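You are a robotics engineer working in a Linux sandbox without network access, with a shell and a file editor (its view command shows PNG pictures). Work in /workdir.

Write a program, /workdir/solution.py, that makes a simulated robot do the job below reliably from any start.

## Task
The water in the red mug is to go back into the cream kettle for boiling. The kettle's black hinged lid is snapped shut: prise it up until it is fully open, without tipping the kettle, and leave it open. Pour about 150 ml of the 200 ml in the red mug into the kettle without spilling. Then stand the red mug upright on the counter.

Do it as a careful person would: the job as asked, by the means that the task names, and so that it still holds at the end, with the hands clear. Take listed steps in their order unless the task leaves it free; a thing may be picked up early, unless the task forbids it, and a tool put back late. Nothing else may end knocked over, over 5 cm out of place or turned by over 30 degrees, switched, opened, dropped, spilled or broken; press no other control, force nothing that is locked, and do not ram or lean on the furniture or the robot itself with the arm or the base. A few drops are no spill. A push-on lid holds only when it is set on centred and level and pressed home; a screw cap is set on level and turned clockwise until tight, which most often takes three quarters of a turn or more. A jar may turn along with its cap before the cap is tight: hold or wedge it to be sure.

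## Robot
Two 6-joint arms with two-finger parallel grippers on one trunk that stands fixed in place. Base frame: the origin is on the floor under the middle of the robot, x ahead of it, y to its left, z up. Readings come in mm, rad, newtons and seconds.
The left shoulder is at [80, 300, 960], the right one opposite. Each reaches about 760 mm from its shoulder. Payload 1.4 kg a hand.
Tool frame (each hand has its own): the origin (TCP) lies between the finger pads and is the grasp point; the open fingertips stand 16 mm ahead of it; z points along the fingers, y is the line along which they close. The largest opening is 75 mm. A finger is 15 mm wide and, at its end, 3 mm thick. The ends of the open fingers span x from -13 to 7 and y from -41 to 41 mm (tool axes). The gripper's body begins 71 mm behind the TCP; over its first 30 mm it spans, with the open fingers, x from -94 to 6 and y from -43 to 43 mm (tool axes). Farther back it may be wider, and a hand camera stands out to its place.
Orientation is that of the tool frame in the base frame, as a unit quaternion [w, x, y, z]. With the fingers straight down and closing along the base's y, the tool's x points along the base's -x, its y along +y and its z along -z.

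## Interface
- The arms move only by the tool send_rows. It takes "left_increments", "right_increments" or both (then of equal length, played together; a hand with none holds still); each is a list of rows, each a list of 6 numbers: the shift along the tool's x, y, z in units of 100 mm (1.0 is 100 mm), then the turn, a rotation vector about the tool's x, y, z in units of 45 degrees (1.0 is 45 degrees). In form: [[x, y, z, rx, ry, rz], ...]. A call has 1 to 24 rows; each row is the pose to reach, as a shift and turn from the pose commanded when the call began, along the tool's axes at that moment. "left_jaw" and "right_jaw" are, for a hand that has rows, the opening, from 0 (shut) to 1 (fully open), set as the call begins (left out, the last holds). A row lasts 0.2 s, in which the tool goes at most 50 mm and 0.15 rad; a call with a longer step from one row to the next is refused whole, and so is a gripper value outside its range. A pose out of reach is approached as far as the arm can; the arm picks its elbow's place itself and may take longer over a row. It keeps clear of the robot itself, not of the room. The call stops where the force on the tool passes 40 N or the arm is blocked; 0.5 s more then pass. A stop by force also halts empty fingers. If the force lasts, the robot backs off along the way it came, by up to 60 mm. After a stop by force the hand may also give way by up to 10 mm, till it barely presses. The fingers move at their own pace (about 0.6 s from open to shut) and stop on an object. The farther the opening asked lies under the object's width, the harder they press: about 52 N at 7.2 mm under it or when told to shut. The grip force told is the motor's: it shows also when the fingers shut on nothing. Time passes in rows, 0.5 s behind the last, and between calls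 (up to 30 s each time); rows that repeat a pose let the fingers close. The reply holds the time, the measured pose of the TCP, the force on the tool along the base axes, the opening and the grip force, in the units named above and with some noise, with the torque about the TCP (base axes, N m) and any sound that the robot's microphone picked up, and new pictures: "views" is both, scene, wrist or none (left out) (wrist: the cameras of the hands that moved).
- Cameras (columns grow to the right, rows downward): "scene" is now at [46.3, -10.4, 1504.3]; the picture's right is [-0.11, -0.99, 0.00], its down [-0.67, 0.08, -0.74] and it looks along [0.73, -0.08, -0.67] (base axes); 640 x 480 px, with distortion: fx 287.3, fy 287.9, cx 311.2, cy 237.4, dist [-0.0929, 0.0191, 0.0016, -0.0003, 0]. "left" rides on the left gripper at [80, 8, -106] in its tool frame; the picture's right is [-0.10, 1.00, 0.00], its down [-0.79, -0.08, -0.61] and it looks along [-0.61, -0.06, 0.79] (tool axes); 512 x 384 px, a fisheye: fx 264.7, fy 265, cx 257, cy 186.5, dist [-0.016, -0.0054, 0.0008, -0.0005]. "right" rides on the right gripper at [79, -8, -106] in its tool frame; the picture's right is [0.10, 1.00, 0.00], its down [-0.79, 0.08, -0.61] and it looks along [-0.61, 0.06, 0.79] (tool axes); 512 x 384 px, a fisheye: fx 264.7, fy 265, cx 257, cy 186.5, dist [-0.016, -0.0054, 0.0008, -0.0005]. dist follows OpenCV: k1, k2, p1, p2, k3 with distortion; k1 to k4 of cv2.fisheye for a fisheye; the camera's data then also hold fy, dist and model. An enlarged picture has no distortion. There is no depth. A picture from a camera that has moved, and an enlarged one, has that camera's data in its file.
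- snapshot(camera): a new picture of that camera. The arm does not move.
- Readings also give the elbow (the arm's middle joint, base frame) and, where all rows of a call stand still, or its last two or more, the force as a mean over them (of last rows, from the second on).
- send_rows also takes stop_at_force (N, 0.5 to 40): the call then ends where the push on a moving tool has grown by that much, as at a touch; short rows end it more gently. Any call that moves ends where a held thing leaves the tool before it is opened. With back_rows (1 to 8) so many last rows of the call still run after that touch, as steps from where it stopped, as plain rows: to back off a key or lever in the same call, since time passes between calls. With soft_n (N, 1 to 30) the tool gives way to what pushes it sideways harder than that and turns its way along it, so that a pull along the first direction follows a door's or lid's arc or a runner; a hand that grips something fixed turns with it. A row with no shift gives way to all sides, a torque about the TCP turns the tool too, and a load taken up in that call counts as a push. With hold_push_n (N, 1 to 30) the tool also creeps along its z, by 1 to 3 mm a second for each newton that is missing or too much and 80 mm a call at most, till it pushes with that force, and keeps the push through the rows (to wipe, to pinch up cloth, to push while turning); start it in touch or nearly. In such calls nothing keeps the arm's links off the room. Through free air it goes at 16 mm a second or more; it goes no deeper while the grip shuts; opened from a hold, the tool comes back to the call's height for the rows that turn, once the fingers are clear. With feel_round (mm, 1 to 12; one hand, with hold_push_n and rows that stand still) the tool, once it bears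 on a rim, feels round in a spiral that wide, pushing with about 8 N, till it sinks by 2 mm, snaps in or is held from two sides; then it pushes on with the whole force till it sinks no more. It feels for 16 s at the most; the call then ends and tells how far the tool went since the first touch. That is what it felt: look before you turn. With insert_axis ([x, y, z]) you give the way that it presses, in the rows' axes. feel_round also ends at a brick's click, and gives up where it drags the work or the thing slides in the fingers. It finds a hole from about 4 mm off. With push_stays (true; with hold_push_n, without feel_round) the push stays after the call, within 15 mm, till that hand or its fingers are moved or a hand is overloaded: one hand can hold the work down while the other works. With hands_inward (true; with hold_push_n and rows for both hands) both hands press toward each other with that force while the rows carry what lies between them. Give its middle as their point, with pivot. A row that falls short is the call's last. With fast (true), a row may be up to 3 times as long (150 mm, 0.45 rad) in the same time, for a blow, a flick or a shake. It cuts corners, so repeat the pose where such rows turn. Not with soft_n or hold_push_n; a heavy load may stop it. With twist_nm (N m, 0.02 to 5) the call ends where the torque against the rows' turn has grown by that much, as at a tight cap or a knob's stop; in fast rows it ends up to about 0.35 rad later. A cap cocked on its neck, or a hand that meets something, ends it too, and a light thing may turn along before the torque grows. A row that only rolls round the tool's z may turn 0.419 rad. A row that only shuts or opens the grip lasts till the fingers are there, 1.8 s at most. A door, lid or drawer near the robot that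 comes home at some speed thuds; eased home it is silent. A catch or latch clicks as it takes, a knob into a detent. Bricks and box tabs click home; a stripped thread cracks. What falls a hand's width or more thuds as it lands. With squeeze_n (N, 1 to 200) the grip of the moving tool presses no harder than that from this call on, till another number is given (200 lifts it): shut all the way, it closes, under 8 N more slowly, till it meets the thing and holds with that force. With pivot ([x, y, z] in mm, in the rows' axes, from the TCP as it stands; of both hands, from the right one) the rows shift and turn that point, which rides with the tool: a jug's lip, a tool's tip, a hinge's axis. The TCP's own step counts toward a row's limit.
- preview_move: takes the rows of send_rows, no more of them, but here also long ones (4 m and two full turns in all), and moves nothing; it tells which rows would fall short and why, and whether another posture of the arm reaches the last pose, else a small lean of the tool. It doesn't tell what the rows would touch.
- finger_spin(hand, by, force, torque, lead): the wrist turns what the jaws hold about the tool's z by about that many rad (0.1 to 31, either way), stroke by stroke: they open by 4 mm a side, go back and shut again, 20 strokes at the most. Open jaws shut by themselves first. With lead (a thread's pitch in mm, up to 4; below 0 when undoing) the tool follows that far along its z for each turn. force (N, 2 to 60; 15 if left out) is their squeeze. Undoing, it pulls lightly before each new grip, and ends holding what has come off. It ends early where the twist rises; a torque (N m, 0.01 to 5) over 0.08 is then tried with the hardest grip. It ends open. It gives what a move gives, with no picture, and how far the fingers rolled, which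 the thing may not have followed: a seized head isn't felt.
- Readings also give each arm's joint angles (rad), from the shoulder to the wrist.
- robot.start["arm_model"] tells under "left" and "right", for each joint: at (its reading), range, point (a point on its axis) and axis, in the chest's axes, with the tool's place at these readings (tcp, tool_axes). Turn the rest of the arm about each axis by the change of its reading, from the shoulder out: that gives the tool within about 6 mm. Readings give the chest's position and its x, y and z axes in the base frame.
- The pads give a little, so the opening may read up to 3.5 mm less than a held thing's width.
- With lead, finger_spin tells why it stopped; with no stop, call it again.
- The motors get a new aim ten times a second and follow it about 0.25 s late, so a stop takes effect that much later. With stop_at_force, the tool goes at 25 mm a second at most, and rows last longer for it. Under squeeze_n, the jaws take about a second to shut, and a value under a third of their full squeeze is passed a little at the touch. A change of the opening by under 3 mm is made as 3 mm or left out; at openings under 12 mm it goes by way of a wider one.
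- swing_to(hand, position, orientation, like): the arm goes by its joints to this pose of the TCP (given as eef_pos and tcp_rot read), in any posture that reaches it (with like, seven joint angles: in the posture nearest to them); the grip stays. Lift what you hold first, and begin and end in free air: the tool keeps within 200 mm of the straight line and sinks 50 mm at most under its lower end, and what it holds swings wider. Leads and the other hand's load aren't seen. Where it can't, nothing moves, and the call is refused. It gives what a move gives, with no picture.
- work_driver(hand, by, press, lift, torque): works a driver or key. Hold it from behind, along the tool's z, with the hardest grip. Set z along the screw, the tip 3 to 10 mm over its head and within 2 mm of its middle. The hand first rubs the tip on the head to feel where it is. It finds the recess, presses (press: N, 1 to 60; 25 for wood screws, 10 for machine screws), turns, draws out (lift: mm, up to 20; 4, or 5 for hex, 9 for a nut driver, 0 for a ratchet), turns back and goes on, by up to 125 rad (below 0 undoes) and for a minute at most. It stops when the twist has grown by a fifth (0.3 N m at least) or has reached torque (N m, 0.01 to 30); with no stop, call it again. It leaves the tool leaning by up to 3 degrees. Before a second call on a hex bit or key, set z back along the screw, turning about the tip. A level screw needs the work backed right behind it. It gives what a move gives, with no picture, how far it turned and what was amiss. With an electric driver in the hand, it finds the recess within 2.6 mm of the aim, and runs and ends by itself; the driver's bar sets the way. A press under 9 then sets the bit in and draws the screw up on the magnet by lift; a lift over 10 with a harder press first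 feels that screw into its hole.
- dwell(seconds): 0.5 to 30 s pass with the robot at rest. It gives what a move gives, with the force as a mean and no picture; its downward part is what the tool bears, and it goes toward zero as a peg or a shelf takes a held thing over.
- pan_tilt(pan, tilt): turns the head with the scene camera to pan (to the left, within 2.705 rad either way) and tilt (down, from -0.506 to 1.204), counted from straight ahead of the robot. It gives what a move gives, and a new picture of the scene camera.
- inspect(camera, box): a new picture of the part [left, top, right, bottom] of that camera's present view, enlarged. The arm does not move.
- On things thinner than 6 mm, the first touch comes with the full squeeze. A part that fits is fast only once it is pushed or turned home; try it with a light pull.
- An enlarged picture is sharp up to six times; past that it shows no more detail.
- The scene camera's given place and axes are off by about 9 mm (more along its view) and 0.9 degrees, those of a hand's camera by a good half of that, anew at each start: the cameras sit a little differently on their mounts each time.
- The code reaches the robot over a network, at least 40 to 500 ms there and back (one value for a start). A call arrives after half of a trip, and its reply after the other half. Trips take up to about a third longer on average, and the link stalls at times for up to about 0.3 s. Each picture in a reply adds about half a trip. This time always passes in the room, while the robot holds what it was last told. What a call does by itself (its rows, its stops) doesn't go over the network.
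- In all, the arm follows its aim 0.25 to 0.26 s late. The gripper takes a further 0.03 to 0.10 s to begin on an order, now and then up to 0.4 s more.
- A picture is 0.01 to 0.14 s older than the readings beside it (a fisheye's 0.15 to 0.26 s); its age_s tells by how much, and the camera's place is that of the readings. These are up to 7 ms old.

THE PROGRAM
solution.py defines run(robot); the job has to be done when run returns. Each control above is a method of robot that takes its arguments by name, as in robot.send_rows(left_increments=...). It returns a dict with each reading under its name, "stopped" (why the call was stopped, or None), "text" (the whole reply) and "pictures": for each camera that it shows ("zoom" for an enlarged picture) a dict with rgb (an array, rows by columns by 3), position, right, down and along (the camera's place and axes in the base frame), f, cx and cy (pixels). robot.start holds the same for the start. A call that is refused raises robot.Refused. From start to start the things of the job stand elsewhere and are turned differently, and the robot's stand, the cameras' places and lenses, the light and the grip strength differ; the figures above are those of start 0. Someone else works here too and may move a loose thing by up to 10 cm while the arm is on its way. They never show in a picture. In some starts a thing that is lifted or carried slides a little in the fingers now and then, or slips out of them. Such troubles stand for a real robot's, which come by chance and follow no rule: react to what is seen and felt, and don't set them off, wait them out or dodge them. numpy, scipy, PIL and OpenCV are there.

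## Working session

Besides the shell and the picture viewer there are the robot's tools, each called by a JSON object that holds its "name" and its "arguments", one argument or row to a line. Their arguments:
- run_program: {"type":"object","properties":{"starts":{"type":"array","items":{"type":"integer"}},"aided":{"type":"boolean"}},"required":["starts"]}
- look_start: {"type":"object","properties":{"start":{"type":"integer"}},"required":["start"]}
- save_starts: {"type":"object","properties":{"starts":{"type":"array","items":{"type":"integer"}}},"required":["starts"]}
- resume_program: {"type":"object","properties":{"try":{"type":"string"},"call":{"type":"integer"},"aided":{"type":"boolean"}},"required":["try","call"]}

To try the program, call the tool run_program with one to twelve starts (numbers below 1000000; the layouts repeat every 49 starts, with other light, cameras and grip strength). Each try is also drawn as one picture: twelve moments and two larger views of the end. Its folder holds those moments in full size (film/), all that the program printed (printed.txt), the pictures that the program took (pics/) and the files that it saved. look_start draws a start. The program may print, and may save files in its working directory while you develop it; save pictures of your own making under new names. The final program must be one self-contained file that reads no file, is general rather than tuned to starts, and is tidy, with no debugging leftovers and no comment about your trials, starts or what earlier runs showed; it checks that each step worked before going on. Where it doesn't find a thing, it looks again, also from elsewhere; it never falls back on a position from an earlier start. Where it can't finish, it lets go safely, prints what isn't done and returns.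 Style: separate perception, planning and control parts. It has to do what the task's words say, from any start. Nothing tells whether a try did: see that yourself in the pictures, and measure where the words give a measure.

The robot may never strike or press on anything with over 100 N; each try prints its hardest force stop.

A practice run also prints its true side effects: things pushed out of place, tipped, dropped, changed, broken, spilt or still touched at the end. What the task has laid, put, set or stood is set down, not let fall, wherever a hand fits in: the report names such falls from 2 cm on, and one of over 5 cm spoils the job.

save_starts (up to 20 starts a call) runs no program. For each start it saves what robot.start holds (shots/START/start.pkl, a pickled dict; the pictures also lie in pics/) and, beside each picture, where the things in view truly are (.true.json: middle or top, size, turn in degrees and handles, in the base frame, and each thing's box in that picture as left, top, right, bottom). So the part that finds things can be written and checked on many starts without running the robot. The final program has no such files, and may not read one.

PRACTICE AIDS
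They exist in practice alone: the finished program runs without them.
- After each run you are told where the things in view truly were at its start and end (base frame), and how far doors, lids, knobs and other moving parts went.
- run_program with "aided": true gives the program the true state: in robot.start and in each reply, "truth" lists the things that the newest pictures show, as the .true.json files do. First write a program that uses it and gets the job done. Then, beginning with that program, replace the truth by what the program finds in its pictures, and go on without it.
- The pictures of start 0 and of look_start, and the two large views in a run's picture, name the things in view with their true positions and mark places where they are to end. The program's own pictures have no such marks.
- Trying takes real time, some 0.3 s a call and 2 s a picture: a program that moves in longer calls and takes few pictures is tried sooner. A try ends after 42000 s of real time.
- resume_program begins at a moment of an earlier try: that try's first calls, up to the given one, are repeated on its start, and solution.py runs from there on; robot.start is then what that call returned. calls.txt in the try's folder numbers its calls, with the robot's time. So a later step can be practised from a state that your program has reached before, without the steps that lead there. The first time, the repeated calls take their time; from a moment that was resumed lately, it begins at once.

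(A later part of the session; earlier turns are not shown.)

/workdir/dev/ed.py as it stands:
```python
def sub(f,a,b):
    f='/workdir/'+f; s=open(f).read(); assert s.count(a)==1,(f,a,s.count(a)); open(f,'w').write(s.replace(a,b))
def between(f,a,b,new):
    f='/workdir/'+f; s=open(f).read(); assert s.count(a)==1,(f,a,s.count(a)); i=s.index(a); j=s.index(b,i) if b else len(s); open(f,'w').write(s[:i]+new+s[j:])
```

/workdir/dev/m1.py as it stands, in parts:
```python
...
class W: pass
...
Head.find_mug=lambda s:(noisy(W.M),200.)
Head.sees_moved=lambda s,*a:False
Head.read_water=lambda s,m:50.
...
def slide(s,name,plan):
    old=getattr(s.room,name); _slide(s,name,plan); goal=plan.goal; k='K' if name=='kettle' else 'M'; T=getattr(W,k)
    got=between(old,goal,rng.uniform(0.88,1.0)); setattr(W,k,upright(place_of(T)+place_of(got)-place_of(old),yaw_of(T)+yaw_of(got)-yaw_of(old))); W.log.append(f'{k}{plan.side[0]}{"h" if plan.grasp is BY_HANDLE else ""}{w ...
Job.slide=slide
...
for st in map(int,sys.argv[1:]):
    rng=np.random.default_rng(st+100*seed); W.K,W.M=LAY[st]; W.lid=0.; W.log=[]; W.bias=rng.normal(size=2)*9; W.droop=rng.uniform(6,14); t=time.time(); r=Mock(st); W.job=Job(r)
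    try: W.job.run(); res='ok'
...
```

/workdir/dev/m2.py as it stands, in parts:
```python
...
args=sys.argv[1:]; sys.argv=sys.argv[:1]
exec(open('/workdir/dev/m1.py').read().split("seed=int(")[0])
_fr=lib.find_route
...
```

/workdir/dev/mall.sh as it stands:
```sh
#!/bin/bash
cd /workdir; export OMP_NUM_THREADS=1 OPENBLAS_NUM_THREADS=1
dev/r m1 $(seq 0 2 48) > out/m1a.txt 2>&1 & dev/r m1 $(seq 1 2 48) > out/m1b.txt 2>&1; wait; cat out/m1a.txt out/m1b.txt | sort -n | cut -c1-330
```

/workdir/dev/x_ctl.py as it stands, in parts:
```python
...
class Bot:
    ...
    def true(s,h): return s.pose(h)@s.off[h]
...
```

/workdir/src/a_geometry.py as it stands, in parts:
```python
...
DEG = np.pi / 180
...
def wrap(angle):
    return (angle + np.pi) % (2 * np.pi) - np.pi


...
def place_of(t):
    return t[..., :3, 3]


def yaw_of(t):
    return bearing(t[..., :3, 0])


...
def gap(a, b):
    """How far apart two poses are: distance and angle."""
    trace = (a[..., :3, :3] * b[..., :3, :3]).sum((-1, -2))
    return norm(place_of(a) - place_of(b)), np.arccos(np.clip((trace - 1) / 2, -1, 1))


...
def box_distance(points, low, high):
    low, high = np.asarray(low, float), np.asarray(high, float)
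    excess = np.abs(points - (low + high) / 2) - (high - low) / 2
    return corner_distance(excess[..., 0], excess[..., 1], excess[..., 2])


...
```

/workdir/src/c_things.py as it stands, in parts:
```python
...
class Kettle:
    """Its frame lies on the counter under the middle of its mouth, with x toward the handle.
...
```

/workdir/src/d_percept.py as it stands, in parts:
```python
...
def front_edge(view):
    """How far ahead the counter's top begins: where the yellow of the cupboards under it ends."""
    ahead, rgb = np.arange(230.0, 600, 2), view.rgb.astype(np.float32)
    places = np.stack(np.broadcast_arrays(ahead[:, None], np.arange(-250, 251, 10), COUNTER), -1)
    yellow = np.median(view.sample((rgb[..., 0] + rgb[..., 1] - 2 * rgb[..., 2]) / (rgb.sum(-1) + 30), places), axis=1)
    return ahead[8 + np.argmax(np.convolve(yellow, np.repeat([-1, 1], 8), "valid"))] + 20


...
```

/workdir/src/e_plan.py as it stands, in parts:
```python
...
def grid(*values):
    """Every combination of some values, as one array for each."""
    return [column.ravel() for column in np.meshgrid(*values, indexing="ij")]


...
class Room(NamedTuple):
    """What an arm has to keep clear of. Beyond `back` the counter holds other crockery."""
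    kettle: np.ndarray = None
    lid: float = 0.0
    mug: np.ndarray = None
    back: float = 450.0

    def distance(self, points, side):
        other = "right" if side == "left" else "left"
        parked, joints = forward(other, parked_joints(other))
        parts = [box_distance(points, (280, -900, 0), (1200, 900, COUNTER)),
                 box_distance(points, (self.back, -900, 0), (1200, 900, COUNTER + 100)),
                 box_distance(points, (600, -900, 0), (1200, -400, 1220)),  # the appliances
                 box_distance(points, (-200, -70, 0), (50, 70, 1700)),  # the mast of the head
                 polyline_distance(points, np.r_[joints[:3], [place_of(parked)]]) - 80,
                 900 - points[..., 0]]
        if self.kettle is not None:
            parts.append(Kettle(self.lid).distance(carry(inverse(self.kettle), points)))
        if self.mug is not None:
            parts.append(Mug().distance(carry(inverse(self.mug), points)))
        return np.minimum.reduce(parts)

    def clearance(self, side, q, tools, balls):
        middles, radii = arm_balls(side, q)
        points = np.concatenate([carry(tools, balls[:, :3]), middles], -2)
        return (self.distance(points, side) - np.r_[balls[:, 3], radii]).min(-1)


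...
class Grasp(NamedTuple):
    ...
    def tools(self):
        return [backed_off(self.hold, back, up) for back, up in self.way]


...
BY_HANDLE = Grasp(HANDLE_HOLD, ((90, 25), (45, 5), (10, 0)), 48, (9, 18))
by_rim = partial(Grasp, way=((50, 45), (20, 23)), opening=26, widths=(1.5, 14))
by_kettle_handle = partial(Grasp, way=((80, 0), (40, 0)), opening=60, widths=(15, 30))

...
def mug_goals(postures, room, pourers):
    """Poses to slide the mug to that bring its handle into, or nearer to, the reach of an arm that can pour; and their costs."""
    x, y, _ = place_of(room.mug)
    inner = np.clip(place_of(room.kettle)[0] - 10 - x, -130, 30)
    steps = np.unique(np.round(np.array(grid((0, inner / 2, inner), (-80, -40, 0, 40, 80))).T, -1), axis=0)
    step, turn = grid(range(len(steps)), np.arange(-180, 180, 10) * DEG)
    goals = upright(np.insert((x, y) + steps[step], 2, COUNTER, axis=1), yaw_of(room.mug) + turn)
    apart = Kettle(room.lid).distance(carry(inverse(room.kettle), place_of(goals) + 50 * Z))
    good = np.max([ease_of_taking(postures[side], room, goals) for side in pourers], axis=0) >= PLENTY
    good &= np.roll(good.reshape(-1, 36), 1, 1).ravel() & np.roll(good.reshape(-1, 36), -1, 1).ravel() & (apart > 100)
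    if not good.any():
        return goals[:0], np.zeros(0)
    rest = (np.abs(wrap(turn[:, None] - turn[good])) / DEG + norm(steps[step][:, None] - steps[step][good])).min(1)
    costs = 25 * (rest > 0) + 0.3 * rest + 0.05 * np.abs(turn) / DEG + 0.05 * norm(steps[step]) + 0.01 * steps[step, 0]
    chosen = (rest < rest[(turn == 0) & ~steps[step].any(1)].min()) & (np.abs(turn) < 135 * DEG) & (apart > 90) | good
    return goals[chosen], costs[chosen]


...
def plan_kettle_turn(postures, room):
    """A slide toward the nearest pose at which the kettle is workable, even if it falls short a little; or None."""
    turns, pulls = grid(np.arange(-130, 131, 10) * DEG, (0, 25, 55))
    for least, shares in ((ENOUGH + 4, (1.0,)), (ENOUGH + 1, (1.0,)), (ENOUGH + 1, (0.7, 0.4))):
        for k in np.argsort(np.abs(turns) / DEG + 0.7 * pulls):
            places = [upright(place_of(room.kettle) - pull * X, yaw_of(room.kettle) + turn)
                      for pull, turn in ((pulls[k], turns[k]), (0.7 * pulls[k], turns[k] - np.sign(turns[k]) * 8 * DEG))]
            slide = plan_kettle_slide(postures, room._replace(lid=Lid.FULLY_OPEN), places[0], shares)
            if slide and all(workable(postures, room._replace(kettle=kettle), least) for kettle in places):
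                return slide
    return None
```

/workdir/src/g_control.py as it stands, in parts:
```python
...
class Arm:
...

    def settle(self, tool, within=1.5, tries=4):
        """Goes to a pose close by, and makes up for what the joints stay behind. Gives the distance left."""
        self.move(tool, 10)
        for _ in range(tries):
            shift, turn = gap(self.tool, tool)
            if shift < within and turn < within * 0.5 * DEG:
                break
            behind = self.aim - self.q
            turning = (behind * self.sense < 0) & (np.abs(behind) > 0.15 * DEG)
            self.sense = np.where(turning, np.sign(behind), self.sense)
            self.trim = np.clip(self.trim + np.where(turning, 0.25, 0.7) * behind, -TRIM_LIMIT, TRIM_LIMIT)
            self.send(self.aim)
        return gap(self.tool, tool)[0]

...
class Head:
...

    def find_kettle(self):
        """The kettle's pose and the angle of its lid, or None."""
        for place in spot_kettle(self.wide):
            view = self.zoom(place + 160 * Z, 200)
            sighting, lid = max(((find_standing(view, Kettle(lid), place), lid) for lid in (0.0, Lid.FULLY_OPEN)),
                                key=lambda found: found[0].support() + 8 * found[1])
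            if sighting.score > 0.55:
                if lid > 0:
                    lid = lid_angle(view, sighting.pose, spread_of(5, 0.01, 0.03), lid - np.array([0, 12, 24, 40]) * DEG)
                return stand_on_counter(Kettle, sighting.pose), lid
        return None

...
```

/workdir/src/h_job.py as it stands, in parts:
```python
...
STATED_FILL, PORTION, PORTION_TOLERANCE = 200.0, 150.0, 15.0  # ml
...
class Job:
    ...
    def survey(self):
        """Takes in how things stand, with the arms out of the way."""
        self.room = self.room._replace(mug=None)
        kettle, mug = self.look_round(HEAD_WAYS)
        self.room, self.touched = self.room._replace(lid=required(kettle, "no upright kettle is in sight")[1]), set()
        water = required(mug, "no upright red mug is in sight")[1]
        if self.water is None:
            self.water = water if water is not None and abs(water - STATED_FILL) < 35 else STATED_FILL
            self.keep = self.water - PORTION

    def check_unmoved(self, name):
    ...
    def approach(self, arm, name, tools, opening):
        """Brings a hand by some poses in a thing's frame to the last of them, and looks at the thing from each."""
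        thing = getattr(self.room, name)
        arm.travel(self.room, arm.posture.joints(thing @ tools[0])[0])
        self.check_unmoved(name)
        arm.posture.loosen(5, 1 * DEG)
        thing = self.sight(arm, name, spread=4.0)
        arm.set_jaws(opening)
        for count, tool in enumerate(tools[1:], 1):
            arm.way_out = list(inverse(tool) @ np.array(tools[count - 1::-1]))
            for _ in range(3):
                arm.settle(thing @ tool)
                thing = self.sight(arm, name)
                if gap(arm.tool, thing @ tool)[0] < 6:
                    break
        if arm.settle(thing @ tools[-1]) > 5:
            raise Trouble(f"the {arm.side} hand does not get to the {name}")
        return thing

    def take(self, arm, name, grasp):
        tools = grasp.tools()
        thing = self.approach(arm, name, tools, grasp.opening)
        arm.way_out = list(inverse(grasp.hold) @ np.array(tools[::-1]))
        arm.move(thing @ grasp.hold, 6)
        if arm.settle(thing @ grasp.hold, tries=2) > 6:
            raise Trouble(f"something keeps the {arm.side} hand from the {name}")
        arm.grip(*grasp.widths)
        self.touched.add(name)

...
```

```bash
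cd /workdir/dev; python3 - <<'E'
from ed import sub,between
sub('src/e_plan.py','''    """What an arm has to keep clear of. Beyond `back` the counter holds other crockery."""''','''    """What an arm has to keep clear of. The counter begins at `front`; beyond `back` it holds other crockery."""''')
sub('src/e_plan.py',"    back: float = 450.0\n","    front: float = 300.0\n    back: float = 500.0\n")
sub('src/e_plan.py',"box_distance(points, (280, -900, 0),","box_distance(points, (self.front - 40, -900, 0),")
sub('src/e_plan.py',"inner = np.clip(place_of(room.kettle)[0] - 10 - x, -130, 30)","inner = np.clip(max(room.front + 80, 500) - x, -130, 30)")
sub('src/e_plan.py',"""    turns, pulls = grid(np.arange(-130, 131, 10) * DEG, (0, 25, 55))
""","""    most = max(place_of(room.kettle)[0] - room.front - Kettle.FOOT_RADIUS - 10, 0)
    turns, pulls = grid(np.arange(-130, 131, 10) * DEG, np.unique(np.minimum((0, 25, 55, 85), most)))
""")
sub('src/e_plan.py',"opening=60, widths=(15, 30)","opening=50, widths=(15, 30)")
sub('src/g_control.py',"def settle(self, tool, within=1.5, tries=4):","def settle(self, tool, within=2.0, tries=4):")
sub('src/h_job.py',"if arm.settle(thing @ tools[-1]) > 5:","if arm.settle(thing @ tools[-1]) > 8:")
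sub('src/h_job.py',"if arm.settle(thing @ grasp.hold, tries=2) > 6:","if arm.settle(thing @ grasp.hold, tries=2) > 8:")
sub('src/h_job.py','''            self.keep = self.water - PORTION
''','''            self.keep, front = self.water - PORTION, self.head.find_front()
            self.room = self.room._replace(front=front, back=max(front + 230, self.room.back))
''')
sub('src/g_control.py','''    def find_kettle(self):''','''    def find_front(self):
        return front_edge(self.wide)

    def find_kettle(self):''')
sub('dev/m1.py',"Head.sees_moved=","Head.find_front=lambda s:W.front+W.bias[0]\nHead.sees_moved=")
sub('dev/m1.py',"W.lid=0.; ","W.lid=0.; W.front=FRONT[st]; ")
open('/workdir/dev/layouts.py','a').write("""FRONT=[[t['centre'][0]+60-175 for t in json.load(open(f'/workdir/shots/{s}/pics/000_scene.true.json'))['things'] if t['name']=='sponge'][0] for s in range(49)]\n""")
sub('dev/m1.py',"""W.log.append(f'{k}{plan.side[0]}{"h" if plan.grasp is BY_HANDLE else ""}{wrap(yaw_of(goal)-yaw_of(old))/DEG:+.0f}')""","""W.log.append(f'{k}{plan.side[0]}{"h" if plan.grasp is BY_HANDLE else ""}{wrap(yaw_of(goal)-yaw_of(old))/DEG:+.0f}/{gap(goal,old)[0]:.0f}')""")
E
cd ..; time dev/mall.sh | cut -c1-130 | head -60
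```

```text
0 ok Kl-70/25 lidl-25/66 Mr+70/70 tipl[30 90 10  0] Kl+70/25 | K 2 5 | 232s wet 49 n 107 cpu 11
1 ok lidr-25/66 tipr[30 90 10  0] | K 0 0 | 121s wet 46 n 58 cpu 5
2 ok Kl-60/0 lidl-25/66 Mr+100/108 tipl[30 90 10  0] Kl+59/3 | K 3 3 | 242s wet 51 n 111 cpu 11
3 ok lidr-30/66 Mr+30/0 tipl[ 0 90 10 12] | K 0 0 | 160s wet 49 n 75 cpu 8
4 ok lidl20/66 Ml+60/0 tipl[330 -90  10   0] | K 0 0 | 166s wet 53 n 78 cpu 7
5 ok lidl20/66 Mr-40/0 tipl[330 -90  10   0] | K 0 0 | 166s wet 56 n 77 cpu 8
6 ok lidl20/66 Mr-110/0 Mrh-30/0 tipl[330 -90  10   0] | K 0 0 | 208s wet 56 n 96 cpu 9
7 ok lidl-10/55 Mr-60/110 tipr[330 -75  10   0] | K 0 0 | 165s wet 50 n 78 cpu 7
8 ok Kl-50/0 lidl-25/66 Mr+30/0 tipl[30 90 10  0] Kl+49/5 | K 4 2 | 231s wet 52 n 110 cpu 10
9 ok lidr-25/66 Mr+50/0 tipr[30 90 10  0] | K 0 0 | 156s wet 48 n 76 cpu 7
10 ok lidl15/66 Mr+60/0 tipl[330 -90  10   0] | K 0 0 | 168s wet 53 n 78 cpu 7
11 ok Kl-30/0 lidl-30/66 Mr+100/40 tipl[30 90 10  0] Kl+28/3 | K 2 3 | 232s wet 50 n 108 cpu 10
12 ok lidl-25/66 Mr+20/0 tipl[30 90 10  0] | K 0 0 | 163s wet 49 n 77 cpu 8
13 ok Kl-30/0 lidr-25/55 Mr+30/0 tipr[30 90 10  0] Kl+30/1 | K 1 3 | 218s wet 52 n 106 cpu 10
14 ok lidl-30/60 Mr+40/0 tipr[50 90 10  0] | K 0 0 | 159s wet 51 n 76 cpu 7
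15 ok lidl-25/66 Mr-60/0 tipr[330 -90  10   0] | K 0 0 | 164s wet 48 n 78 cpu 7
16 ok lidr-30/50 Mr-80/0 tipr[30 90 10  0] | K 0 0 | 157s wet 47 n 74 cpu 7
17 ok Kl-20/0 lidl-25/66 tipl[30 90 10  0] Kl+18/3 | K 3 1 | 188s wet 48 n 90 cpu 8
18 ok Kr+70/0 lidl30/66 Mr+60/30 tipl[  0 -90  10  12] Kr-62/6 | K 4 4 | 245s wet 54 n 111 cpu 11
19 ok Kl-70/22 lidl-30/66 Mr-60/130 tipr[60 75 22  0] Kl+69/22 | K 1 3 | 233s wet 47 n 108 cpu 11
20 ok Kl-90/25 lidl-30/66 Mr+60/0 tipr[60 90 16  0] Kl+84/27 | K 5 3 | 241s wet 51 n 109 cpu 12
21 ok Kl-20/0 lidl-25/66 tipr[70 90 10  0] Kl+19/5 | K 6 2 | 187s wet 47 n 90 cpu 8
22 ok lidr-30/55 tipr[30 90 10  0] | K 0 0 | 120s wet 48 n 58 cpu 5
23 ok Kl+100/18 lidl30/66 Mrh-20/136 tipl[330 -90  10   0] Kl-94/7 | K 11 6 | 243s wet 55 n 110 cpu 10
24 ok Kl+90/55 lidl20/66 Mrh-70/0 tipl[330 -90  10   0] Kl-88/53 | K 9 8 | 248s wet 57 n 113 cpu 12
25 ok Kr+20/25 lidl30/66 Mr+40/0 tipl[330 -90  10   0] Kr-19/17 | K 7 1 | 228s wet 54 n 107 cpu 9
26 ok lidl20/66 Mr-100/0 tipl[330 -90  10   0] | K 0 0 | 171s wet 55 n 79 cpu 7
27 ok lidr-30/50 Mr-40/0 tipr[10 90 10 12] | K 0 0 | 153s wet 47 n 75 cpu 7
28 ok lidl10/66 Mrh-80/40 tipl[330 -90  10   0] | K 0 0 | 182s wet 59 n 82 cpu 7
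29 ok Kr+50/0 lidl30/66 Mr-120/20 tipl[330 -90  10   0] Kr-46/1 | K 1 1 | 241s wet 57 n 108 cpu 11
30 ok Kl-40/0 lidl-30/66 Mr+80/30 tipl[30 90 10  0] Kl+41/2 | K 2 1 | 234s wet 50 n 109 cpu 10
31 ok Kl+50/0 lidl25/66 tipl[330 -90  10   0] Kl-45/5 | K 4 2 | 207s wet 58 n 96 cpu 8
32 ok lidl-30/66 tipr[60 75 16  0] | K 0 0 | 130s wet 48 n 61 cpu 5
33 ok Kr+30/0 lidl25/66 Mr+80/0 tipl[330 -90  10   0] Kr-28/6 | K 6 1 | 236s wet 56 n 109 cpu 10
34 ok lidl30/66 Mr-110/0 Mrh-50/0 tipl[330 -90  10   0] | K 0 0 | 209s wet 55 n 97 cpu 9
35 ok lidr-30/50 Mr+60/0 tipr[30 90 10  0] | K 0 0 | 162s wet 51 n 77 cpu 7
36 ok lidl-15/66 tipr[320 -90  10   0] | K 0 0 | 126s wet 47 n 59 cpu 6
37 ok lidl-20/66 Mr+100/0 Mr+50/0 tipr[280 -75  10   0] | K 0 0 | 202s wet 53 n 94 cpu 8
38 ok lidl15/66 Mr-20/80 tipl[330 -90  10   0] | K 0 0 | 164s wet 54 n 78 cpu 7
39 ok lidl30/66 Mr-50/126 tipr[  0 -75  10   0] | K 0 0 | 162s wet 49 n 77 cpu 6
40 ok Kl-20/0 lidl-25/66 Ml+30/0 tipl[30 90 10  0] Kl+18/4 | K 5 3 | 223s wet 52 n 108 cpu 10
41 ok Kr+70/0 lidl25/66 Mr+40/60 tipl[330 -90  10   0] Kr-66/3 | K 6 6 | 239s wet 55 n 109 cpu 11
42 ok lidl-20/66 Mr+110/100 Mr+20/10 tipl[30 90 10  0] | K 0 0 | 202s wet 48 n 94 cpu 10
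43 ok Kl-50/25 lidr-30/60 Mr-20/0 tipr[30 90 10  0] Kl+47/26 | K 3 4 | 218s wet 46 n 106 cpu 11
44 ok lidl-10/55 Mr+20/98 tipl[40 90 10  0] | K 0 0 | 161s wet 47 n 78 cpu 7
45 ok lidl20/66 Mr+110/81 Mr+40/10 tipl[330 -90  10   0] | K 0 0 | 205s wet 56 n 95 cpu 9
46 ok lidr-30/60 Mr+70/0 tipr[30 90 10  0] | K 0 0 | 162s wet 52 n 77 cpu 6
47 ok Kl-30/85 lidl-25/66 tipl[30 90 10  0] Kl+26/72 | K 9 2 | 194s wet 49 n 91 cpu 10
48 ok Kr+60/0 lidl30/66 Mrh-30/60 tipl[330 -90  10   0] Kr-56/2 | K 3 1 | 233s wet 53 n 109 cpu 10
real	3m29.669s
user	6m33.243s
sys	0m16.516s
```

```bash
cd /workdir; ls; wc -l src/*.py; ls dev runs | head -120
```

```text
__pycache__
dev
out
pics
runs
shots
solution.py
src
start0
  163 src/a_geometry.py
  150 src/b_models.py
  192 src/c_things.py
  294 src/d_percept.py
  395 src/e_plan.py
  243 src/g_control.py
  329 src/h_job.py
 1766 total
dev:
base.py
camerr.pkl
e1.py
e2.py
e3.py
e4.py
e5.py
e6.py
e7.py
ed.py
fingers.py
j0.py
j1.py
j2.py
jm.py
jm2.py
k1.py
layouts.py
lib.py
m1.py
m2.py
mall.sh
mk.sh
mkres.py
mont.py
mot0.py
old_snap.py
p1.py
p2.py
p3.py
q1.py
q2.py
q3.py
q4.py
r
s1.py
s2.py
s3.py
s4.py
s5.py
s6.py
s7.py
s8.py
shape.py
shape2.py
summ.py
t1.py
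t2.py
t3.py
t4.py
t5.py
t6.py
t7.py
tr.sh
v1.py
v2.py
v3.py
v4.py
v5.py
w1.py
w2.py
w3.py
w4.py
w5.py
w6.py
w7.py
w8.py
x_ctl.py
x_dbg.py
z1.py
z10.py
z2.py
z3.py
z4.py
z5.py
z6.py
z7.py
z8.py
z9.py

runs:
002_start1
005_start5
006_start17
007_start7
008_start0
008_start1
008_start12
008_start13
008_start18
008_start29
008_start3
008_start4
008_start5
008_start6
008_start7
008_start9
009_start17
010_start17
011_start17
012_start12
012_start29
012_start3
012_start41
012_start45
012_start6
013_start1
013_start29
013_start3
013_start41
013_start45
013_start5
013_start6
013_start9
014_start12
014_start17
014_start29
015_start12
015_start29
```

```bash
cd /workdir; cat src/h_job.py
```

```text
# ======================================================================================
# The job
# ======================================================================================

STATED_FILL, PORTION, PORTION_TOLERANCE = 200.0, 150.0, 15.0  # ml
MUG_WEIGHT, WATER_WEIGHT = 3.0, 0.00981  # N, and N per ml
HEAD_WAYS = ((0.0, 0.85), (0.35, 0.75), (-0.35, 0.75), (0.0, 0.6))  # pan and tilt
MOST_STEPS, MOST_TROUBLES = 24, 8


class Taken(NamedTuple):
    """The arm that holds the mug, where it took it, and its posture there."""
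    side: str
    place: np.ndarray
    posture: Posture


class Job:
    """Clears the hands, looks, picks the next step from what it sees and does it; until all is done."""

    def __init__(self, robot):
        self.arms = {side: Arm(robot, side) for side in SIDE}
        self.postures = {side: arm.posture for side, arm in self.arms.items()}
        self.head = Head(robot, self.arms.values())
        self.room = Room()
        self.home = None  # where the kettle is to stand in the end
        self.touched = set()  # the things that a hand has touched since the last survey
        self.water = self.keep = None  # the ml in the mug, and the ml that are to stay in it
        self.tipped_to, self.poured = None, False
        self.taken = self.hold = None  # while a hand holds the mug; the hold is the tool's pose in the mug's frame

    def run(self):
        self.unfold()
        troubles = 0
        for _ in range(MOST_STEPS):
            try:
                self.clear_hands()
                self.survey()
                step = self.next_step()
                if step is None:
                    return
                step()
            except Trouble as trouble:
                print(f"Trouble: {trouble}.")
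                self.look_round(HEAD_WAYS[:1])
                troubles += 1
                if troubles == MOST_TROUBLES:
                    break
        self.clear_hands()
        raise Trouble("too many tries")

    def next_step(self):
        postures, room = self.postures, self.room
        if not self.poured or room.lid < Lid.FULLY_OPEN:
            if not workable(postures, room, ENOUGH if room.lid < Lid.FULLY_OPEN else ENOUGH / 2):
                return partial(self.slide, "kettle", required(plan_kettle_turn(postures, room), "the kettle is out of reach"))
            if room.lid < Lid.FULLY_OPEN:
                return partial(self.open_lid, plan_prise(postures, room))
            pourers = pouring_arms(postures, room) or pouring_arms(postures, room, ENOUGH / 2)
            eases = {side: ease_of_taking(postures[side], room, room.mug[None])[0] for side in pourers}
            side = max(eases, key=eases.get)
            if eases[side] > ENOUGH + 2:
                return partial(self.pour_mug, self.arms[side])
            return partial(self.slide, "mug", required(plan_mug_slide(postures, room, pourers), "the mug is out of reach"))
        if not self.kettle_at_home():
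            return partial(self.slide, "kettle", required(plan_kettle_slide(postures, room, self.home), "the kettle's handle is out of reach"))
        return None

    def kettle_at_home(self):
        shift = norm(carry(self.room.kettle, 30 * X) - carry(self.home, 30 * X))
        return shift < 28 and gap(self.room.kettle, self.home)[1] < 15 * DEG

    def undone(self):
        """What is still to do, in words."""
        parts = {"opening the lid": self.room.lid < Lid.FULLY_OPEN, "pouring": not self.poured,
                 "standing the mug on the counter": self.room.mug is None,
                 "putting the kettle back": self.home is not None and not self.kettle_at_home()}
        return ", ".join(name for name, open_ in parts.items() if open_) or "the last check"

    # Looking and getting there

    def unfold(self):
        """Parks both arms from where they start, in front of the counter."""
        for arm in self.arms.values():
            x, y, z = place_of(arm.tool)
            if z < COUNTER + 50:
                arm.move(pose((min(x - 30, 300), y, z + 20), arm.tool[:3, :3]), 40)
            arm.play(np.linspace(arm.aim, parked_joints(arm.side), 30)[1:], 42)

    def clear_hands(self):
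        """Stands the mug if it is held, lets go of everything and parks the arms."""
        if self.taken:
            self.stand_mug()
        for arm in self.arms.values():
            if arm.way_out and arm.width < arm.opening - 3:
                arm.relax()
                arm.set_jaws(arm.opening)
            arm.withdraw()
            if norm(arm.aim - parked_joints(arm.side)) > 0.01:
                arm.travel(self.room, parked_joints(arm.side), arm.opening)

    def look_round(self, ways):
        """Notes where the head finds the kettle and the standing mug. Gives both finds, or None for each."""
        kettle = mug = None
        for pan, tilt in ways:
            self.head.turn(pan, tilt)
            kettle, mug = kettle or self.head.find_kettle(), mug or (None if self.taken else self.head.find_mug())
            if kettle and mug:
                break
        if kettle:
            if self.home is None:
                self.home = kettle[0]
            elif "kettle" not in self.touched and gap(kettle[0], self.room.kettle)[0] > 20:  # Someone else has moved it.
                self.home = kettle[0] @ inverse(self.room.kettle) @ self.home
            self.room = self.room._replace(kettle=kettle[0])
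        if mug:
            self.room = self.room._replace(mug=mug[0], back=max(mug[0][0, 3] + 70, self.room.back))
        return kettle, mug

    def survey(self):
        """Takes in how things stand, with the arms out of the way."""
        self.room = self.room._replace(mug=None)
        kettle, mug = self.look_round(HEAD_WAYS)
        self.room, self.touched = self.room._replace(lid=required(kettle, "no upright kettle is in sight")[1]), set()
        water = required(mug, "no upright red mug is in sight")[1]
        if self.water is None:
            self.water = water if water is not None and abs(water - STATED_FILL) < 35 else STATED_FILL
            self.keep, front = self.water - PORTION, self.head.find_front()
            self.room = self.room._replace(front=front, back=max(front + 230, self.room.back))

    def check_unmoved(self, name):
        if self.head.sees_moved(self.model(name), getattr(self.room, name)):
            raise Trouble(f"the {name} has been moved")

    def model(self, name):
        return Kettle(self.room.lid) if name == "kettle" else Mug()

    def sight(self, arm, name, view=None, spread=2.0):
        """Looks at the standing kettle or mug with a hand's camera, if need be again from farther back."""
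        model, expected = self.model(name), getattr(self.room, name)
        found = arm.sight(view or arm.view(), model, expected, spread_of(spread, 0, 0.03, 0))
        if found is None and view is None:
            arm.move(backed_off(arm.target, 30, 10))
            arm.posture.loosen(8, 1.5 * DEG)
            found = arm.sight(arm.view(), model, expected, spread_of(6, 0, 0.05, 0))
        self.room = self.room._replace(**{name: required(found, f"the {name} is not where it was")})
        return found

    def approach(self, arm, name, tools, opening):
        """Brings a hand by some poses in a thing's frame to the last of them, and looks at the thing from each."""
        thing = getattr(self.room, name)
        arm.travel(self.room, arm.posture.joints(thing @ tools[0])[0])
        self.check_unmoved(name)
        arm.posture.loosen(5, 1 * DEG)
        thing = self.sight(arm, name, spread=4.0)
        arm.set_jaws(opening)
        for count, tool in enumerate(tools[1:], 1):
            arm.way_out = list(inverse(tool) @ np.array(tools[count - 1::-1]))
            for _ in range(3):
                arm.settle(thing @ tool)
                thing = self.sight(arm, name)
                if gap(arm.tool, thing @ tool)[0] < 6:
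                    break
        if arm.settle(thing @ tools[-1]) > 8:
            raise Trouble(f"the {arm.side} hand does not get to the {name}")
        return thing

    def take(self, arm, name, grasp):
        tools = grasp.tools()
        thing = self.approach(arm, name, tools, grasp.opening)
        arm.way_out = list(inverse(grasp.hold) @ np.array(tools[::-1]))
        arm.move(thing @ grasp.hold, 6)
        if arm.settle(thing @ grasp.hold, tries=2) > 8:
            raise Trouble(f"something keeps the {arm.side} hand from the {name}")
        arm.grip(*grasp.widths)
        self.touched.add(name)

    def slide(self, name, plan):
        """Takes the kettle or the mug and slides it over the counter."""
        arm = self.arms[plan.side]
        self.take(arm, name, plan.grasp)
        thing = getattr(self.room, name)
        tools = np.array([between(thing, plan.goal, share) for share in np.linspace(0, 1, 13)[1:]]) @ inverse(thing) @ arm.tool
        arm.follow(tools, 12)
        arm.settle(tools[-1], 4, 2)
        self.room = self.room._replace(**{name: plan.goal})

    # The lid

    def open_lid(self, plan):
        """Puts the blade in at the spout, levers the lid out of its catch, and pushes it up until it falls back."""
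        arm = self.arms[plan.side]
        kettle = self.approach(arm, "kettle", plan.coming(), 0)
        self.touched.add("kettle")
        arm.way_out = [pose(-80 * Z)]
        levering = [plan.levering(slope) for slope in np.linspace(plan.steep, 8 * DEG, 9)]
        arm.follow(kettle @ np.array([plan.dipping(18), levering[0]]), 5)
        arm.follow(kettle @ np.array(levering[1:]), 8)
        arm.follow(kettle @ np.array([plan.lifting(lid * DEG) for lid in (8, 15)]), 5)
        if lid_angle(arm.view(), kettle, spread_of(8, 0.06, 0.08), np.array([0, 7, 12, 18, 24]) * DEG) == 0:
            arm.follow(kettle @ np.array(levering[::-1] + [plan.dipping(-10)]), 8)
            raise Trouble("the lid stays shut")
        self.room = self.room._replace(lid=Lid.FULLY_OPEN)
        arm.follow(kettle @ np.array([plan.lifting(lid * DEG) for lid in (30, 45, 60, 70, 78, 86)]), 10)
        arm.set_jaws(0)

    # The mug

    def pour_mug(self, arm):
        """Takes the mug by its handle, and pours until the water in it is seen to be low enough."""
        self.take_mug(arm)
        for _ in range(3):
            if self.tipped_to is None:
                self.pour(arm, tilt_leaving(self.keep))
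            left = self.show_water(arm)
            if left is None or left < self.keep + PORTION_TOLERANCE:
                self.poured = True
                return
            self.water = left
            self.pour(arm, self.tipped_to + tilt_leaving(self.keep) - tilt_leaving(left))

    def take_mug(self, arm):
        self.take(arm, "mug", BY_HANDLE)
        place = self.sight(arm, "mug", arm.view())
        self.taken, self.hold = Taken(arm.side, place, deepcopy(arm.posture)), inverse(place) @ arm.tool
        self.room, arm.load_middle = self.room._replace(mug=None), carry(inverse(self.hold), 45 * Z)
        arm.bear(weight_with(self.water))
        arm.move(pose(70 * Z) @ arm.target, 10)
        arm.posture.loosen(8, 2 * DEG)
        self.check_hold(arm, arm.view())

    def check_hold(self, arm, view):
        """Sees how the mug lies in the hand now, and that this is still good to pour with."""
        self.hold = required(arm.holding(view, self.hold), "the mug is not seen in the hand")
        shift, turn = gap(self.hold, HANDLE_HOLD)
        if shift > 18 or turn > 25 * DEG:
            raise Trouble("the mug has slid in the fingers")

    def carry_mug(self, arm, goal, hold):
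        arm.follow(route_upright(arm.posture, self.room, hold, arm.target @ inverse(hold), goal) @ hold, 22)

    def pouring_tools(self, plan, tilts):
        return self.room.kettle @ np.array([plan.mug(tilt) for tilt in tilts]) @ self.hold

    def pour(self, arm, last):
        """Tilts the mug over the kettle until the water nearly runs, looking at both on the way; tips it; and rights it."""
        self.check_unmoved("kettle")
        plan = required(plan_pour(arm.posture, self.room, self.hold, ENOUGH)
                        or plan_pour(arm.posture, self.room, self.hold, 1), "the mug cannot be poured as it lies in the hand")
        self.carry_mug(arm, self.room.kettle @ plan.mug(0.0), self.hold)
        self.check_unmoved("kettle")
        arm.posture.loosen(8, 2 * DEG)
        tilt = 0.0
        try:
            for stop in (0.0, 25 * DEG, min(38 * DEG, tilt_leaving(self.water) - 8 * DEG)):
                if stop > tilt:
                    way, tilt = np.linspace(tilt, stop, 5)[1:], stop
                    arm.follow(self.pouring_tools(plan, way), 15)
                view = arm.view()
                self.check_hold(arm, view)
                self.sight(arm, "kettle", view)
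                left = arm.settle(self.pouring_tools(plan, [stop])[0], 3)
            if left > 8:
                raise Trouble("the mug does not get over the kettle's mouth")
            self.tip(arm, plan, tilt, last)
        finally:
            arm.follow(self.pouring_tools(plan, np.linspace(tilt, 0, 6)), 18)

    def tip(self, arm, plan, first, last):
        """Tips the mug to a last tilt, lets the water run and tips it back. Briskly: a trickle would cling to its wall."""
        tilts = first + (last - first) * np.array([0.11, 0.25, 0.42, 0.58, 0.72, 0.83, 0.92, 0.97] + [1] * 5)
        aims, margins = arm.posture.joints(self.pouring_tools(plan, tilts))
        if margins.min() < 1:
            raise Trouble("the arm cannot tip the mug far enough")
        waters = np.minimum(self.water, volume_at(np.r_[first, tilts[:-1]]))
        self.tipped_to, self.water = last, waters[-1]
        arm.send(aims, weights=weight_with(waters))
        arm.send(np.r_[aims[-3:], aims[[5, 3, 2, 1, 0, 0, 0]]])

    def show_water(self, arm):
        """The ml that the head sees in the held mug, or None."""
        mug = plan_showing(arm.posture, self.room, self.hold, self.head.wide.eye)
        if mug is None:
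            return None
        self.carry_mug(arm, mug, self.hold)
        self.note_hold(arm)
        return self.head.read_water(arm.tool @ inverse(self.hold))

    def note_hold(self, arm):
        """Tells whether the mug is seen in the hand, and notes how it lies there."""
        hold = arm.holding(arm.view(), self.hold)
        if hold is not None:
            self.hold = hold
        return hold is not None

    def stand_mug(self):
        """Stands the mug where it was taken, with the posture that the arm had there."""
        side, place, posture = self.taken
        arm = self.arms[side]
        if arm.width > 6:
            arm.posture.state, arm.posture.spread = posture.state, posture.spread.copy()
            arm.weight = weight_with(self.water)
            self.carry_mug(arm, pose(55 * Z) @ place, standing_hold(self.hold))
            slack = 15 if self.note_hold(arm) else 45
            if abs(arm.set_down(place @ standing_hold(self.hold))) > slack:
                raise Trouble("the mug does not come to rest on the counter")
        arm.weight, self.taken, self.hold = 0.0, None, None
        self.room = self.room._replace(mug=place)


def weight_with(water):
    return MUG_WEIGHT + WATER_WEIGHT * water


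def required(found, trouble):
    if found is None:
        raise Trouble(trouble)
    return found


def run(robot):
    job = Job(robot)
    try:
        job.run()
        print(f"Done: the lid is open, about {PORTION:.0f} ml are in the kettle and the mug stands on the counter.")
    except (Trouble, robot.Refused) as trouble:
        print(f"Giving up: {trouble}. Not done: {job.undone()}.")
```

```bash
cd /workdir; cat src/g_control.py
```

```text
# ======================================================================================
# Control
# ======================================================================================

class Arm:
    """One arm with its gripper and camera. Its poses are true ones, as far as they are known."""
    STIFFNESS = np.array([80.0, 80.0, 80.0, 10.0, 10.0, 10.0]) * 1000  # N mm / rad
    FRICTION = np.array([0.14, 0.5, 0.42, 0.33, 0.3, 0.26]) * DEG  # how far it keeps each joint behind

    def __init__(self, robot, side):
        self.robot, self.side, self.posture = robot, side, Posture(side)
        self.mount = None
        self.weight, self.load_middle = 0.0, np.zeros(3)  # the load, and its middle in the tool frame
        self.trim, self.sense = np.zeros(6), np.zeros(6)  # for each joint: a learnt offset, and the way it last turned
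        self.opening = FULL_OPENING  # what the jaws open to when they let go
        self.way_out = []  # poses in the tool frame that lead away from what the hand is at
        self.take_readings(robot.start)
        self.command = self.aim = self.q

    def take_readings(self, reply):
        w, x, y, z = reply[self.side + "_tcp_rot"]
        self.read = pose(reply[self.side + "_eef_pos"], Rotation.from_quat([x, y, z, w]).as_matrix())
        self.q = solve_joints(self.side, self.read)[0]
        self.width = reply[self.side + "_width"]

    @property
    def tool(self):
        return self.posture.tool(self.q)

    @property
    def target(self):
        return self.posture.tool(self.aim)

    def lead(self, aims, weights):
        """How far the soft joints have to be commanded beyond the angles that they are to take one after another."""
        nudged = forward(self.side, aims[:, None] + 1e-4 * np.r_[np.zeros((1, 6)), np.eye(6)])[0]
        heights = carry(nudged, self.load_middle)[..., 2]
        leads = self.trim + np.reshape(weights, (-1, 1)) * (heights[:, 1:] - heights[:, :1]) / 1e-4 / self.STIFFNESS
        for lead, step in zip(leads, np.diff(aims, axis=0, prepend=[self.aim])):
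            self.sense = np.clip(self.sense + step / (0.08 * DEG), -1, 1)
            lead += self.sense * self.FRICTION
        return leads

    def send(self, aims, opening=None, weights=None, **options):
        """Plays joint angles, one set a row; with `weights` the load changes from row to row."""
        aims, weights = np.atleast_2d(aims), [self.weight] if weights is None else weights
        commands, self.weight = np.clip(aims + self.lead(aims, weights), COMMAND_LOW, COMMAND_HIGH), weights[-1]
        if opening is not None:
            options[self.side + "_jaw"] = opening / FULL_OPENING
        before = self.tool
        while True:
            tools = forward(self.side, np.r_[[self.command], commands])[0]
            shifts, turns = gap(tools[:-1], tools[1:])
            long = np.flatnonzero((shifts > 48) | (turns > 0.145))
            if not len(long):
                break
            commands = np.insert(commands, long, (np.r_[[self.command], commands][long] + commands[long]) / 2, axis=0)
        for part in np.array_split(commands, (len(commands) + 23) // 24):
            steps = inverse(forward(self.side, self.command)[0]) @ forward(self.side, part)[0]
            rows = np.c_[place_of(steps) / 100, rotation_vector(steps) / (45 * DEG)]
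            reply = self.robot.send_rows(**{self.side + "_increments": rows.tolist()}, **options)
            self.take_readings(reply)
            self.command = part[-1]
            if reply["stopped"]:
                self.command = self.aim = self.q
                self.trim = np.zeros(6)
                raise Trouble(f"the {self.side} arm was stopped: {reply['stopped']}")
        self.aim = aims[-1]
        way = sum(part / length for part, length in zip(gap(before, self.tool), (100, 0.5)))
        self.posture.loosen(3 * np.sqrt(way), 0.5 * DEG * np.sqrt(way))
        return reply

    def play(self, path, pace, **options):
        """Goes along a dense path of joint angles at `pace` mm a row, starting and ending softly."""
        path = np.r_[[self.aim], path]
        tools = forward(self.side, path)[0]
        shifts, turns = gap(tools[:-1], tools[1:])
        run = np.r_[0, np.cumsum(np.maximum(shifts, 320 * turns) + 1e-6)]
        count = int(run[-1] / pace) + 2
        speeds = np.minimum(np.minimum(np.arange(count) + 1, count - np.arange(count)), 2)
        at = np.cumsum(speeds) / speeds.sum() * run[-1]
        return self.send(np.stack([np.interp(at, run, column) for column in path.T], -1), **options)

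    def follow(self, tools, pace=20, **options):
        """Goes straight from pose to pose."""
        return self.play(self.posture.joints(straight_path(np.r_[[self.target], tools]))[0], pace, **options)

    def move(self, tool, pace=20, **options):
        return self.follow([tool], pace, **options)

    def travel(self, room, q, opening=FULL_OPENING):
        """Takes the empty hand round what is in the room to some joint angles."""
        self.trim, self.opening = np.zeros(6), opening
        self.play(route_empty(self.posture, room, self.aim, np.clip(q, COMMAND_LOW, COMMAND_HIGH), opening), 40, opening=opening)

    def settle(self, tool, within=2.0, tries=4):
        """Goes to a pose close by, and makes up for what the joints stay behind. Gives the distance left."""
        self.move(tool, 10)
        for _ in range(tries):
            shift, turn = gap(self.tool, tool)
            if shift < within and turn < within * 0.5 * DEG:
                break
            behind = self.aim - self.q
            turning = (behind * self.sense < 0) & (np.abs(behind) > 0.15 * DEG)
            self.sense = np.where(turning, np.sign(behind), self.sense)
            self.trim = np.clip(self.trim + np.where(turning, 0.25, 0.7) * behind, -TRIM_LIMIT, TRIM_LIMIT)
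            self.send(self.aim)
        return gap(self.tool, tool)[0]

    def bear(self, weight):
        """Takes up or gives away a load bit by bit."""
        self.send([self.aim] * 6, weights=np.linspace(self.weight, weight, 7)[1:])

    def set_down(self, tool):
        """Lowers the load to a pose and presses it lightly until it sinks no more. Gives the height left."""
        self.settle(pose(25 * Z) @ tool, 3)
        self.move(tool, 5)
        self.trim = np.zeros(6)
        self.bear(0.0)
        for depth in (8, 16, 24, 32):
            before = self.tool[2, 3]
            self.move(pose(-depth * Z) @ tool, 5)
            if before - 3 < self.tool[2, 3] < tool[2, 3] + 4:
                break
        return self.tool[2, 3] - tool[2, 3]

    def relax(self):
        """Stops pushing on what the hand holds or touches."""
        self.trim = np.zeros(6)
        self.play([self.q], 10)

    def set_jaws(self, opening):
        self.opening = opening
        self.send([self.aim] * 6, opening)

    def grip(self, least, most):
        self.send([self.aim] * 6, 0)
        if not least < self.width < most:
            raise Trouble(f"the {self.side} hand shut to {self.width:.0f} mm")

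    def withdraw(self):
        way, self.way_out = self.way_out, []
        if way:
            self.follow(self.target @ np.array(way), 15)

    def view(self):
        """A picture of the hand's camera, whose place on the hand is checked against the fingers in it."""
        picture = self.send([self.aim] * 2, views="wrist")["pictures"][self.side]
        if self.mount is None or (self.mount.score < 0.9 and self.width > 40):
            mount = fit(View(picture, inverse(self.read)), Fingers(self.width), np.eye(4), spread_of(5, 0.01, 0.01),
                        (10, 6, 4, 2.5, 1.5, 1))
            if self.mount is None or mount.score > self.mount.score:
                self.mount = mount
        tool, width = self.tool, self.width

        def blocked(eye, points):
            return hidden(carry(inverse(tool), eye), carry(inverse(tool), points), lambda p: gripper_distance(p, width), 400, 3)

        return View(picture, tool @ inverse(self.mount.pose) @ inverse(self.read), blocked)

    def sight(self, view, model, expected, spread, least=0.45):
        """Finds a standing thing in the hand's view, and learns from it where the hand truly is.

        Gives the thing's pose, or None if it is not seen near the expected one.
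        """
        middle = carry(expected, model.MIDDLE)
        spread = spread + self.posture.spread_at(self.q, middle)
        sighting = search(view, model, expected, spread, np.clip(3 * np.sqrt(np.diag(spread)[:3].max()), 12, 60))
        if sighting.score < least:
            return None
        relative = inverse(self.tool) @ sighting.pose
        self.posture.learn(self.q, model, expected, spread, sighting)
        found = self.tool @ relative
        return upright(carry(found, model.MIDDLE) - model.MIDDLE, yaw_of(found))

    def holding(self, view, hold):
        """The tool's pose in the frame of the mug that it holds at about `hold`; None if the mug is not seen there."""
        if self.width < 6:
            return None
        sighting = find_held(view, self.tool @ inverse(hold), carry(self.tool, PADS))
        return inverse(sighting.pose) @ self.tool if sighting.score > 0.5 else None


class Head:
    """The head's camera."""

    def __init__(self, robot, arms):
        self.robot, self.arms, self.wide = robot, arms, None

    def turn(self, pan, tilt=0.85):
        self.wide = View(self.robot.pan_tilt(pan=pan, tilt=tilt)["pictures"]["scene"])

    def blocked(self, eye, points):
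        behind = np.zeros(len(points), bool)
        for arm in self.arms:
            (middles, radii), hand = arm_balls(arm.side, arm.q), hand_balls(arm.width)
            middles, radii = np.r_[middles, carry(arm.tool, hand[:, :3])], np.r_[radii, hand[:, 3]]
            behind |= (segment_distance(middles, eye, points[:, None]) < radii + 12).any(1)
        return behind

    def zoom(self, point, half):
        reply = self.robot.inspect(camera="scene", box=self.wide.box_round(point, half))
        return View(reply["pictures"]["zoom"], blocked=self.blocked)

    def find_front(self):
        return front_edge(self.wide)

    def find_kettle(self):
        """The kettle's pose and the angle of its lid, or None."""
        for place in spot_kettle(self.wide):
            view = self.zoom(place + 160 * Z, 200)
            sighting, lid = max(((find_standing(view, Kettle(lid), place), lid) for lid in (0.0, Lid.FULLY_OPEN)),
                                key=lambda found: found[0].support() + 8 * found[1])
            if sighting.score > 0.55:
                if lid > 0:
                    lid = lid_angle(view, sighting.pose, spread_of(5, 0.01, 0.03), lid - np.array([0, 12, 24, 40]) * DEG)
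                return stand_on_counter(Kettle, sighting.pose), lid
        return None

    def find_mug(self):
        """The red mug's pose and the ml in it (None if the water does not show), or None."""
        for place in spot_mug(self.wide):
            view = self.zoom(place + 50 * Z, 90)
            sighting = find_standing(view, Mug(), place)
            if sighting.score > 0.6:
                return stand_on_counter(Mug, sighting.pose), water_volume(view, sighting.pose)
        return None

    def sees_moved(self, model, at):
        """Whether a thing has left its pose, as far as the arms let the head see it."""
        view = self.zoom(carry(at, model.MIDDLE), 200)
        sighting = fit(view, model, at, spread_of(8, 1 * DEG, 0.05, 12))
        return sighting.points > 60 and sighting.score < 0.35

    def read_water(self, mug):
        """The ml in a mug that a hand holds at about this pose, or None."""
        line = carry(mug, Mug.MIDDLE) - self.wide.eye
        self.turn(float(bearing(line)), float(np.arctan2(-line[2], norm(line[:2]))))
        view = self.zoom(carry(mug, Mug.MIDDLE), 100)
        sighting = search(view, Mug(), mug, spread_of(25, 0.07, 0.1), 50)
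        return water_volume(view, sighting.pose) if sighting.score > 0.5 else None
```

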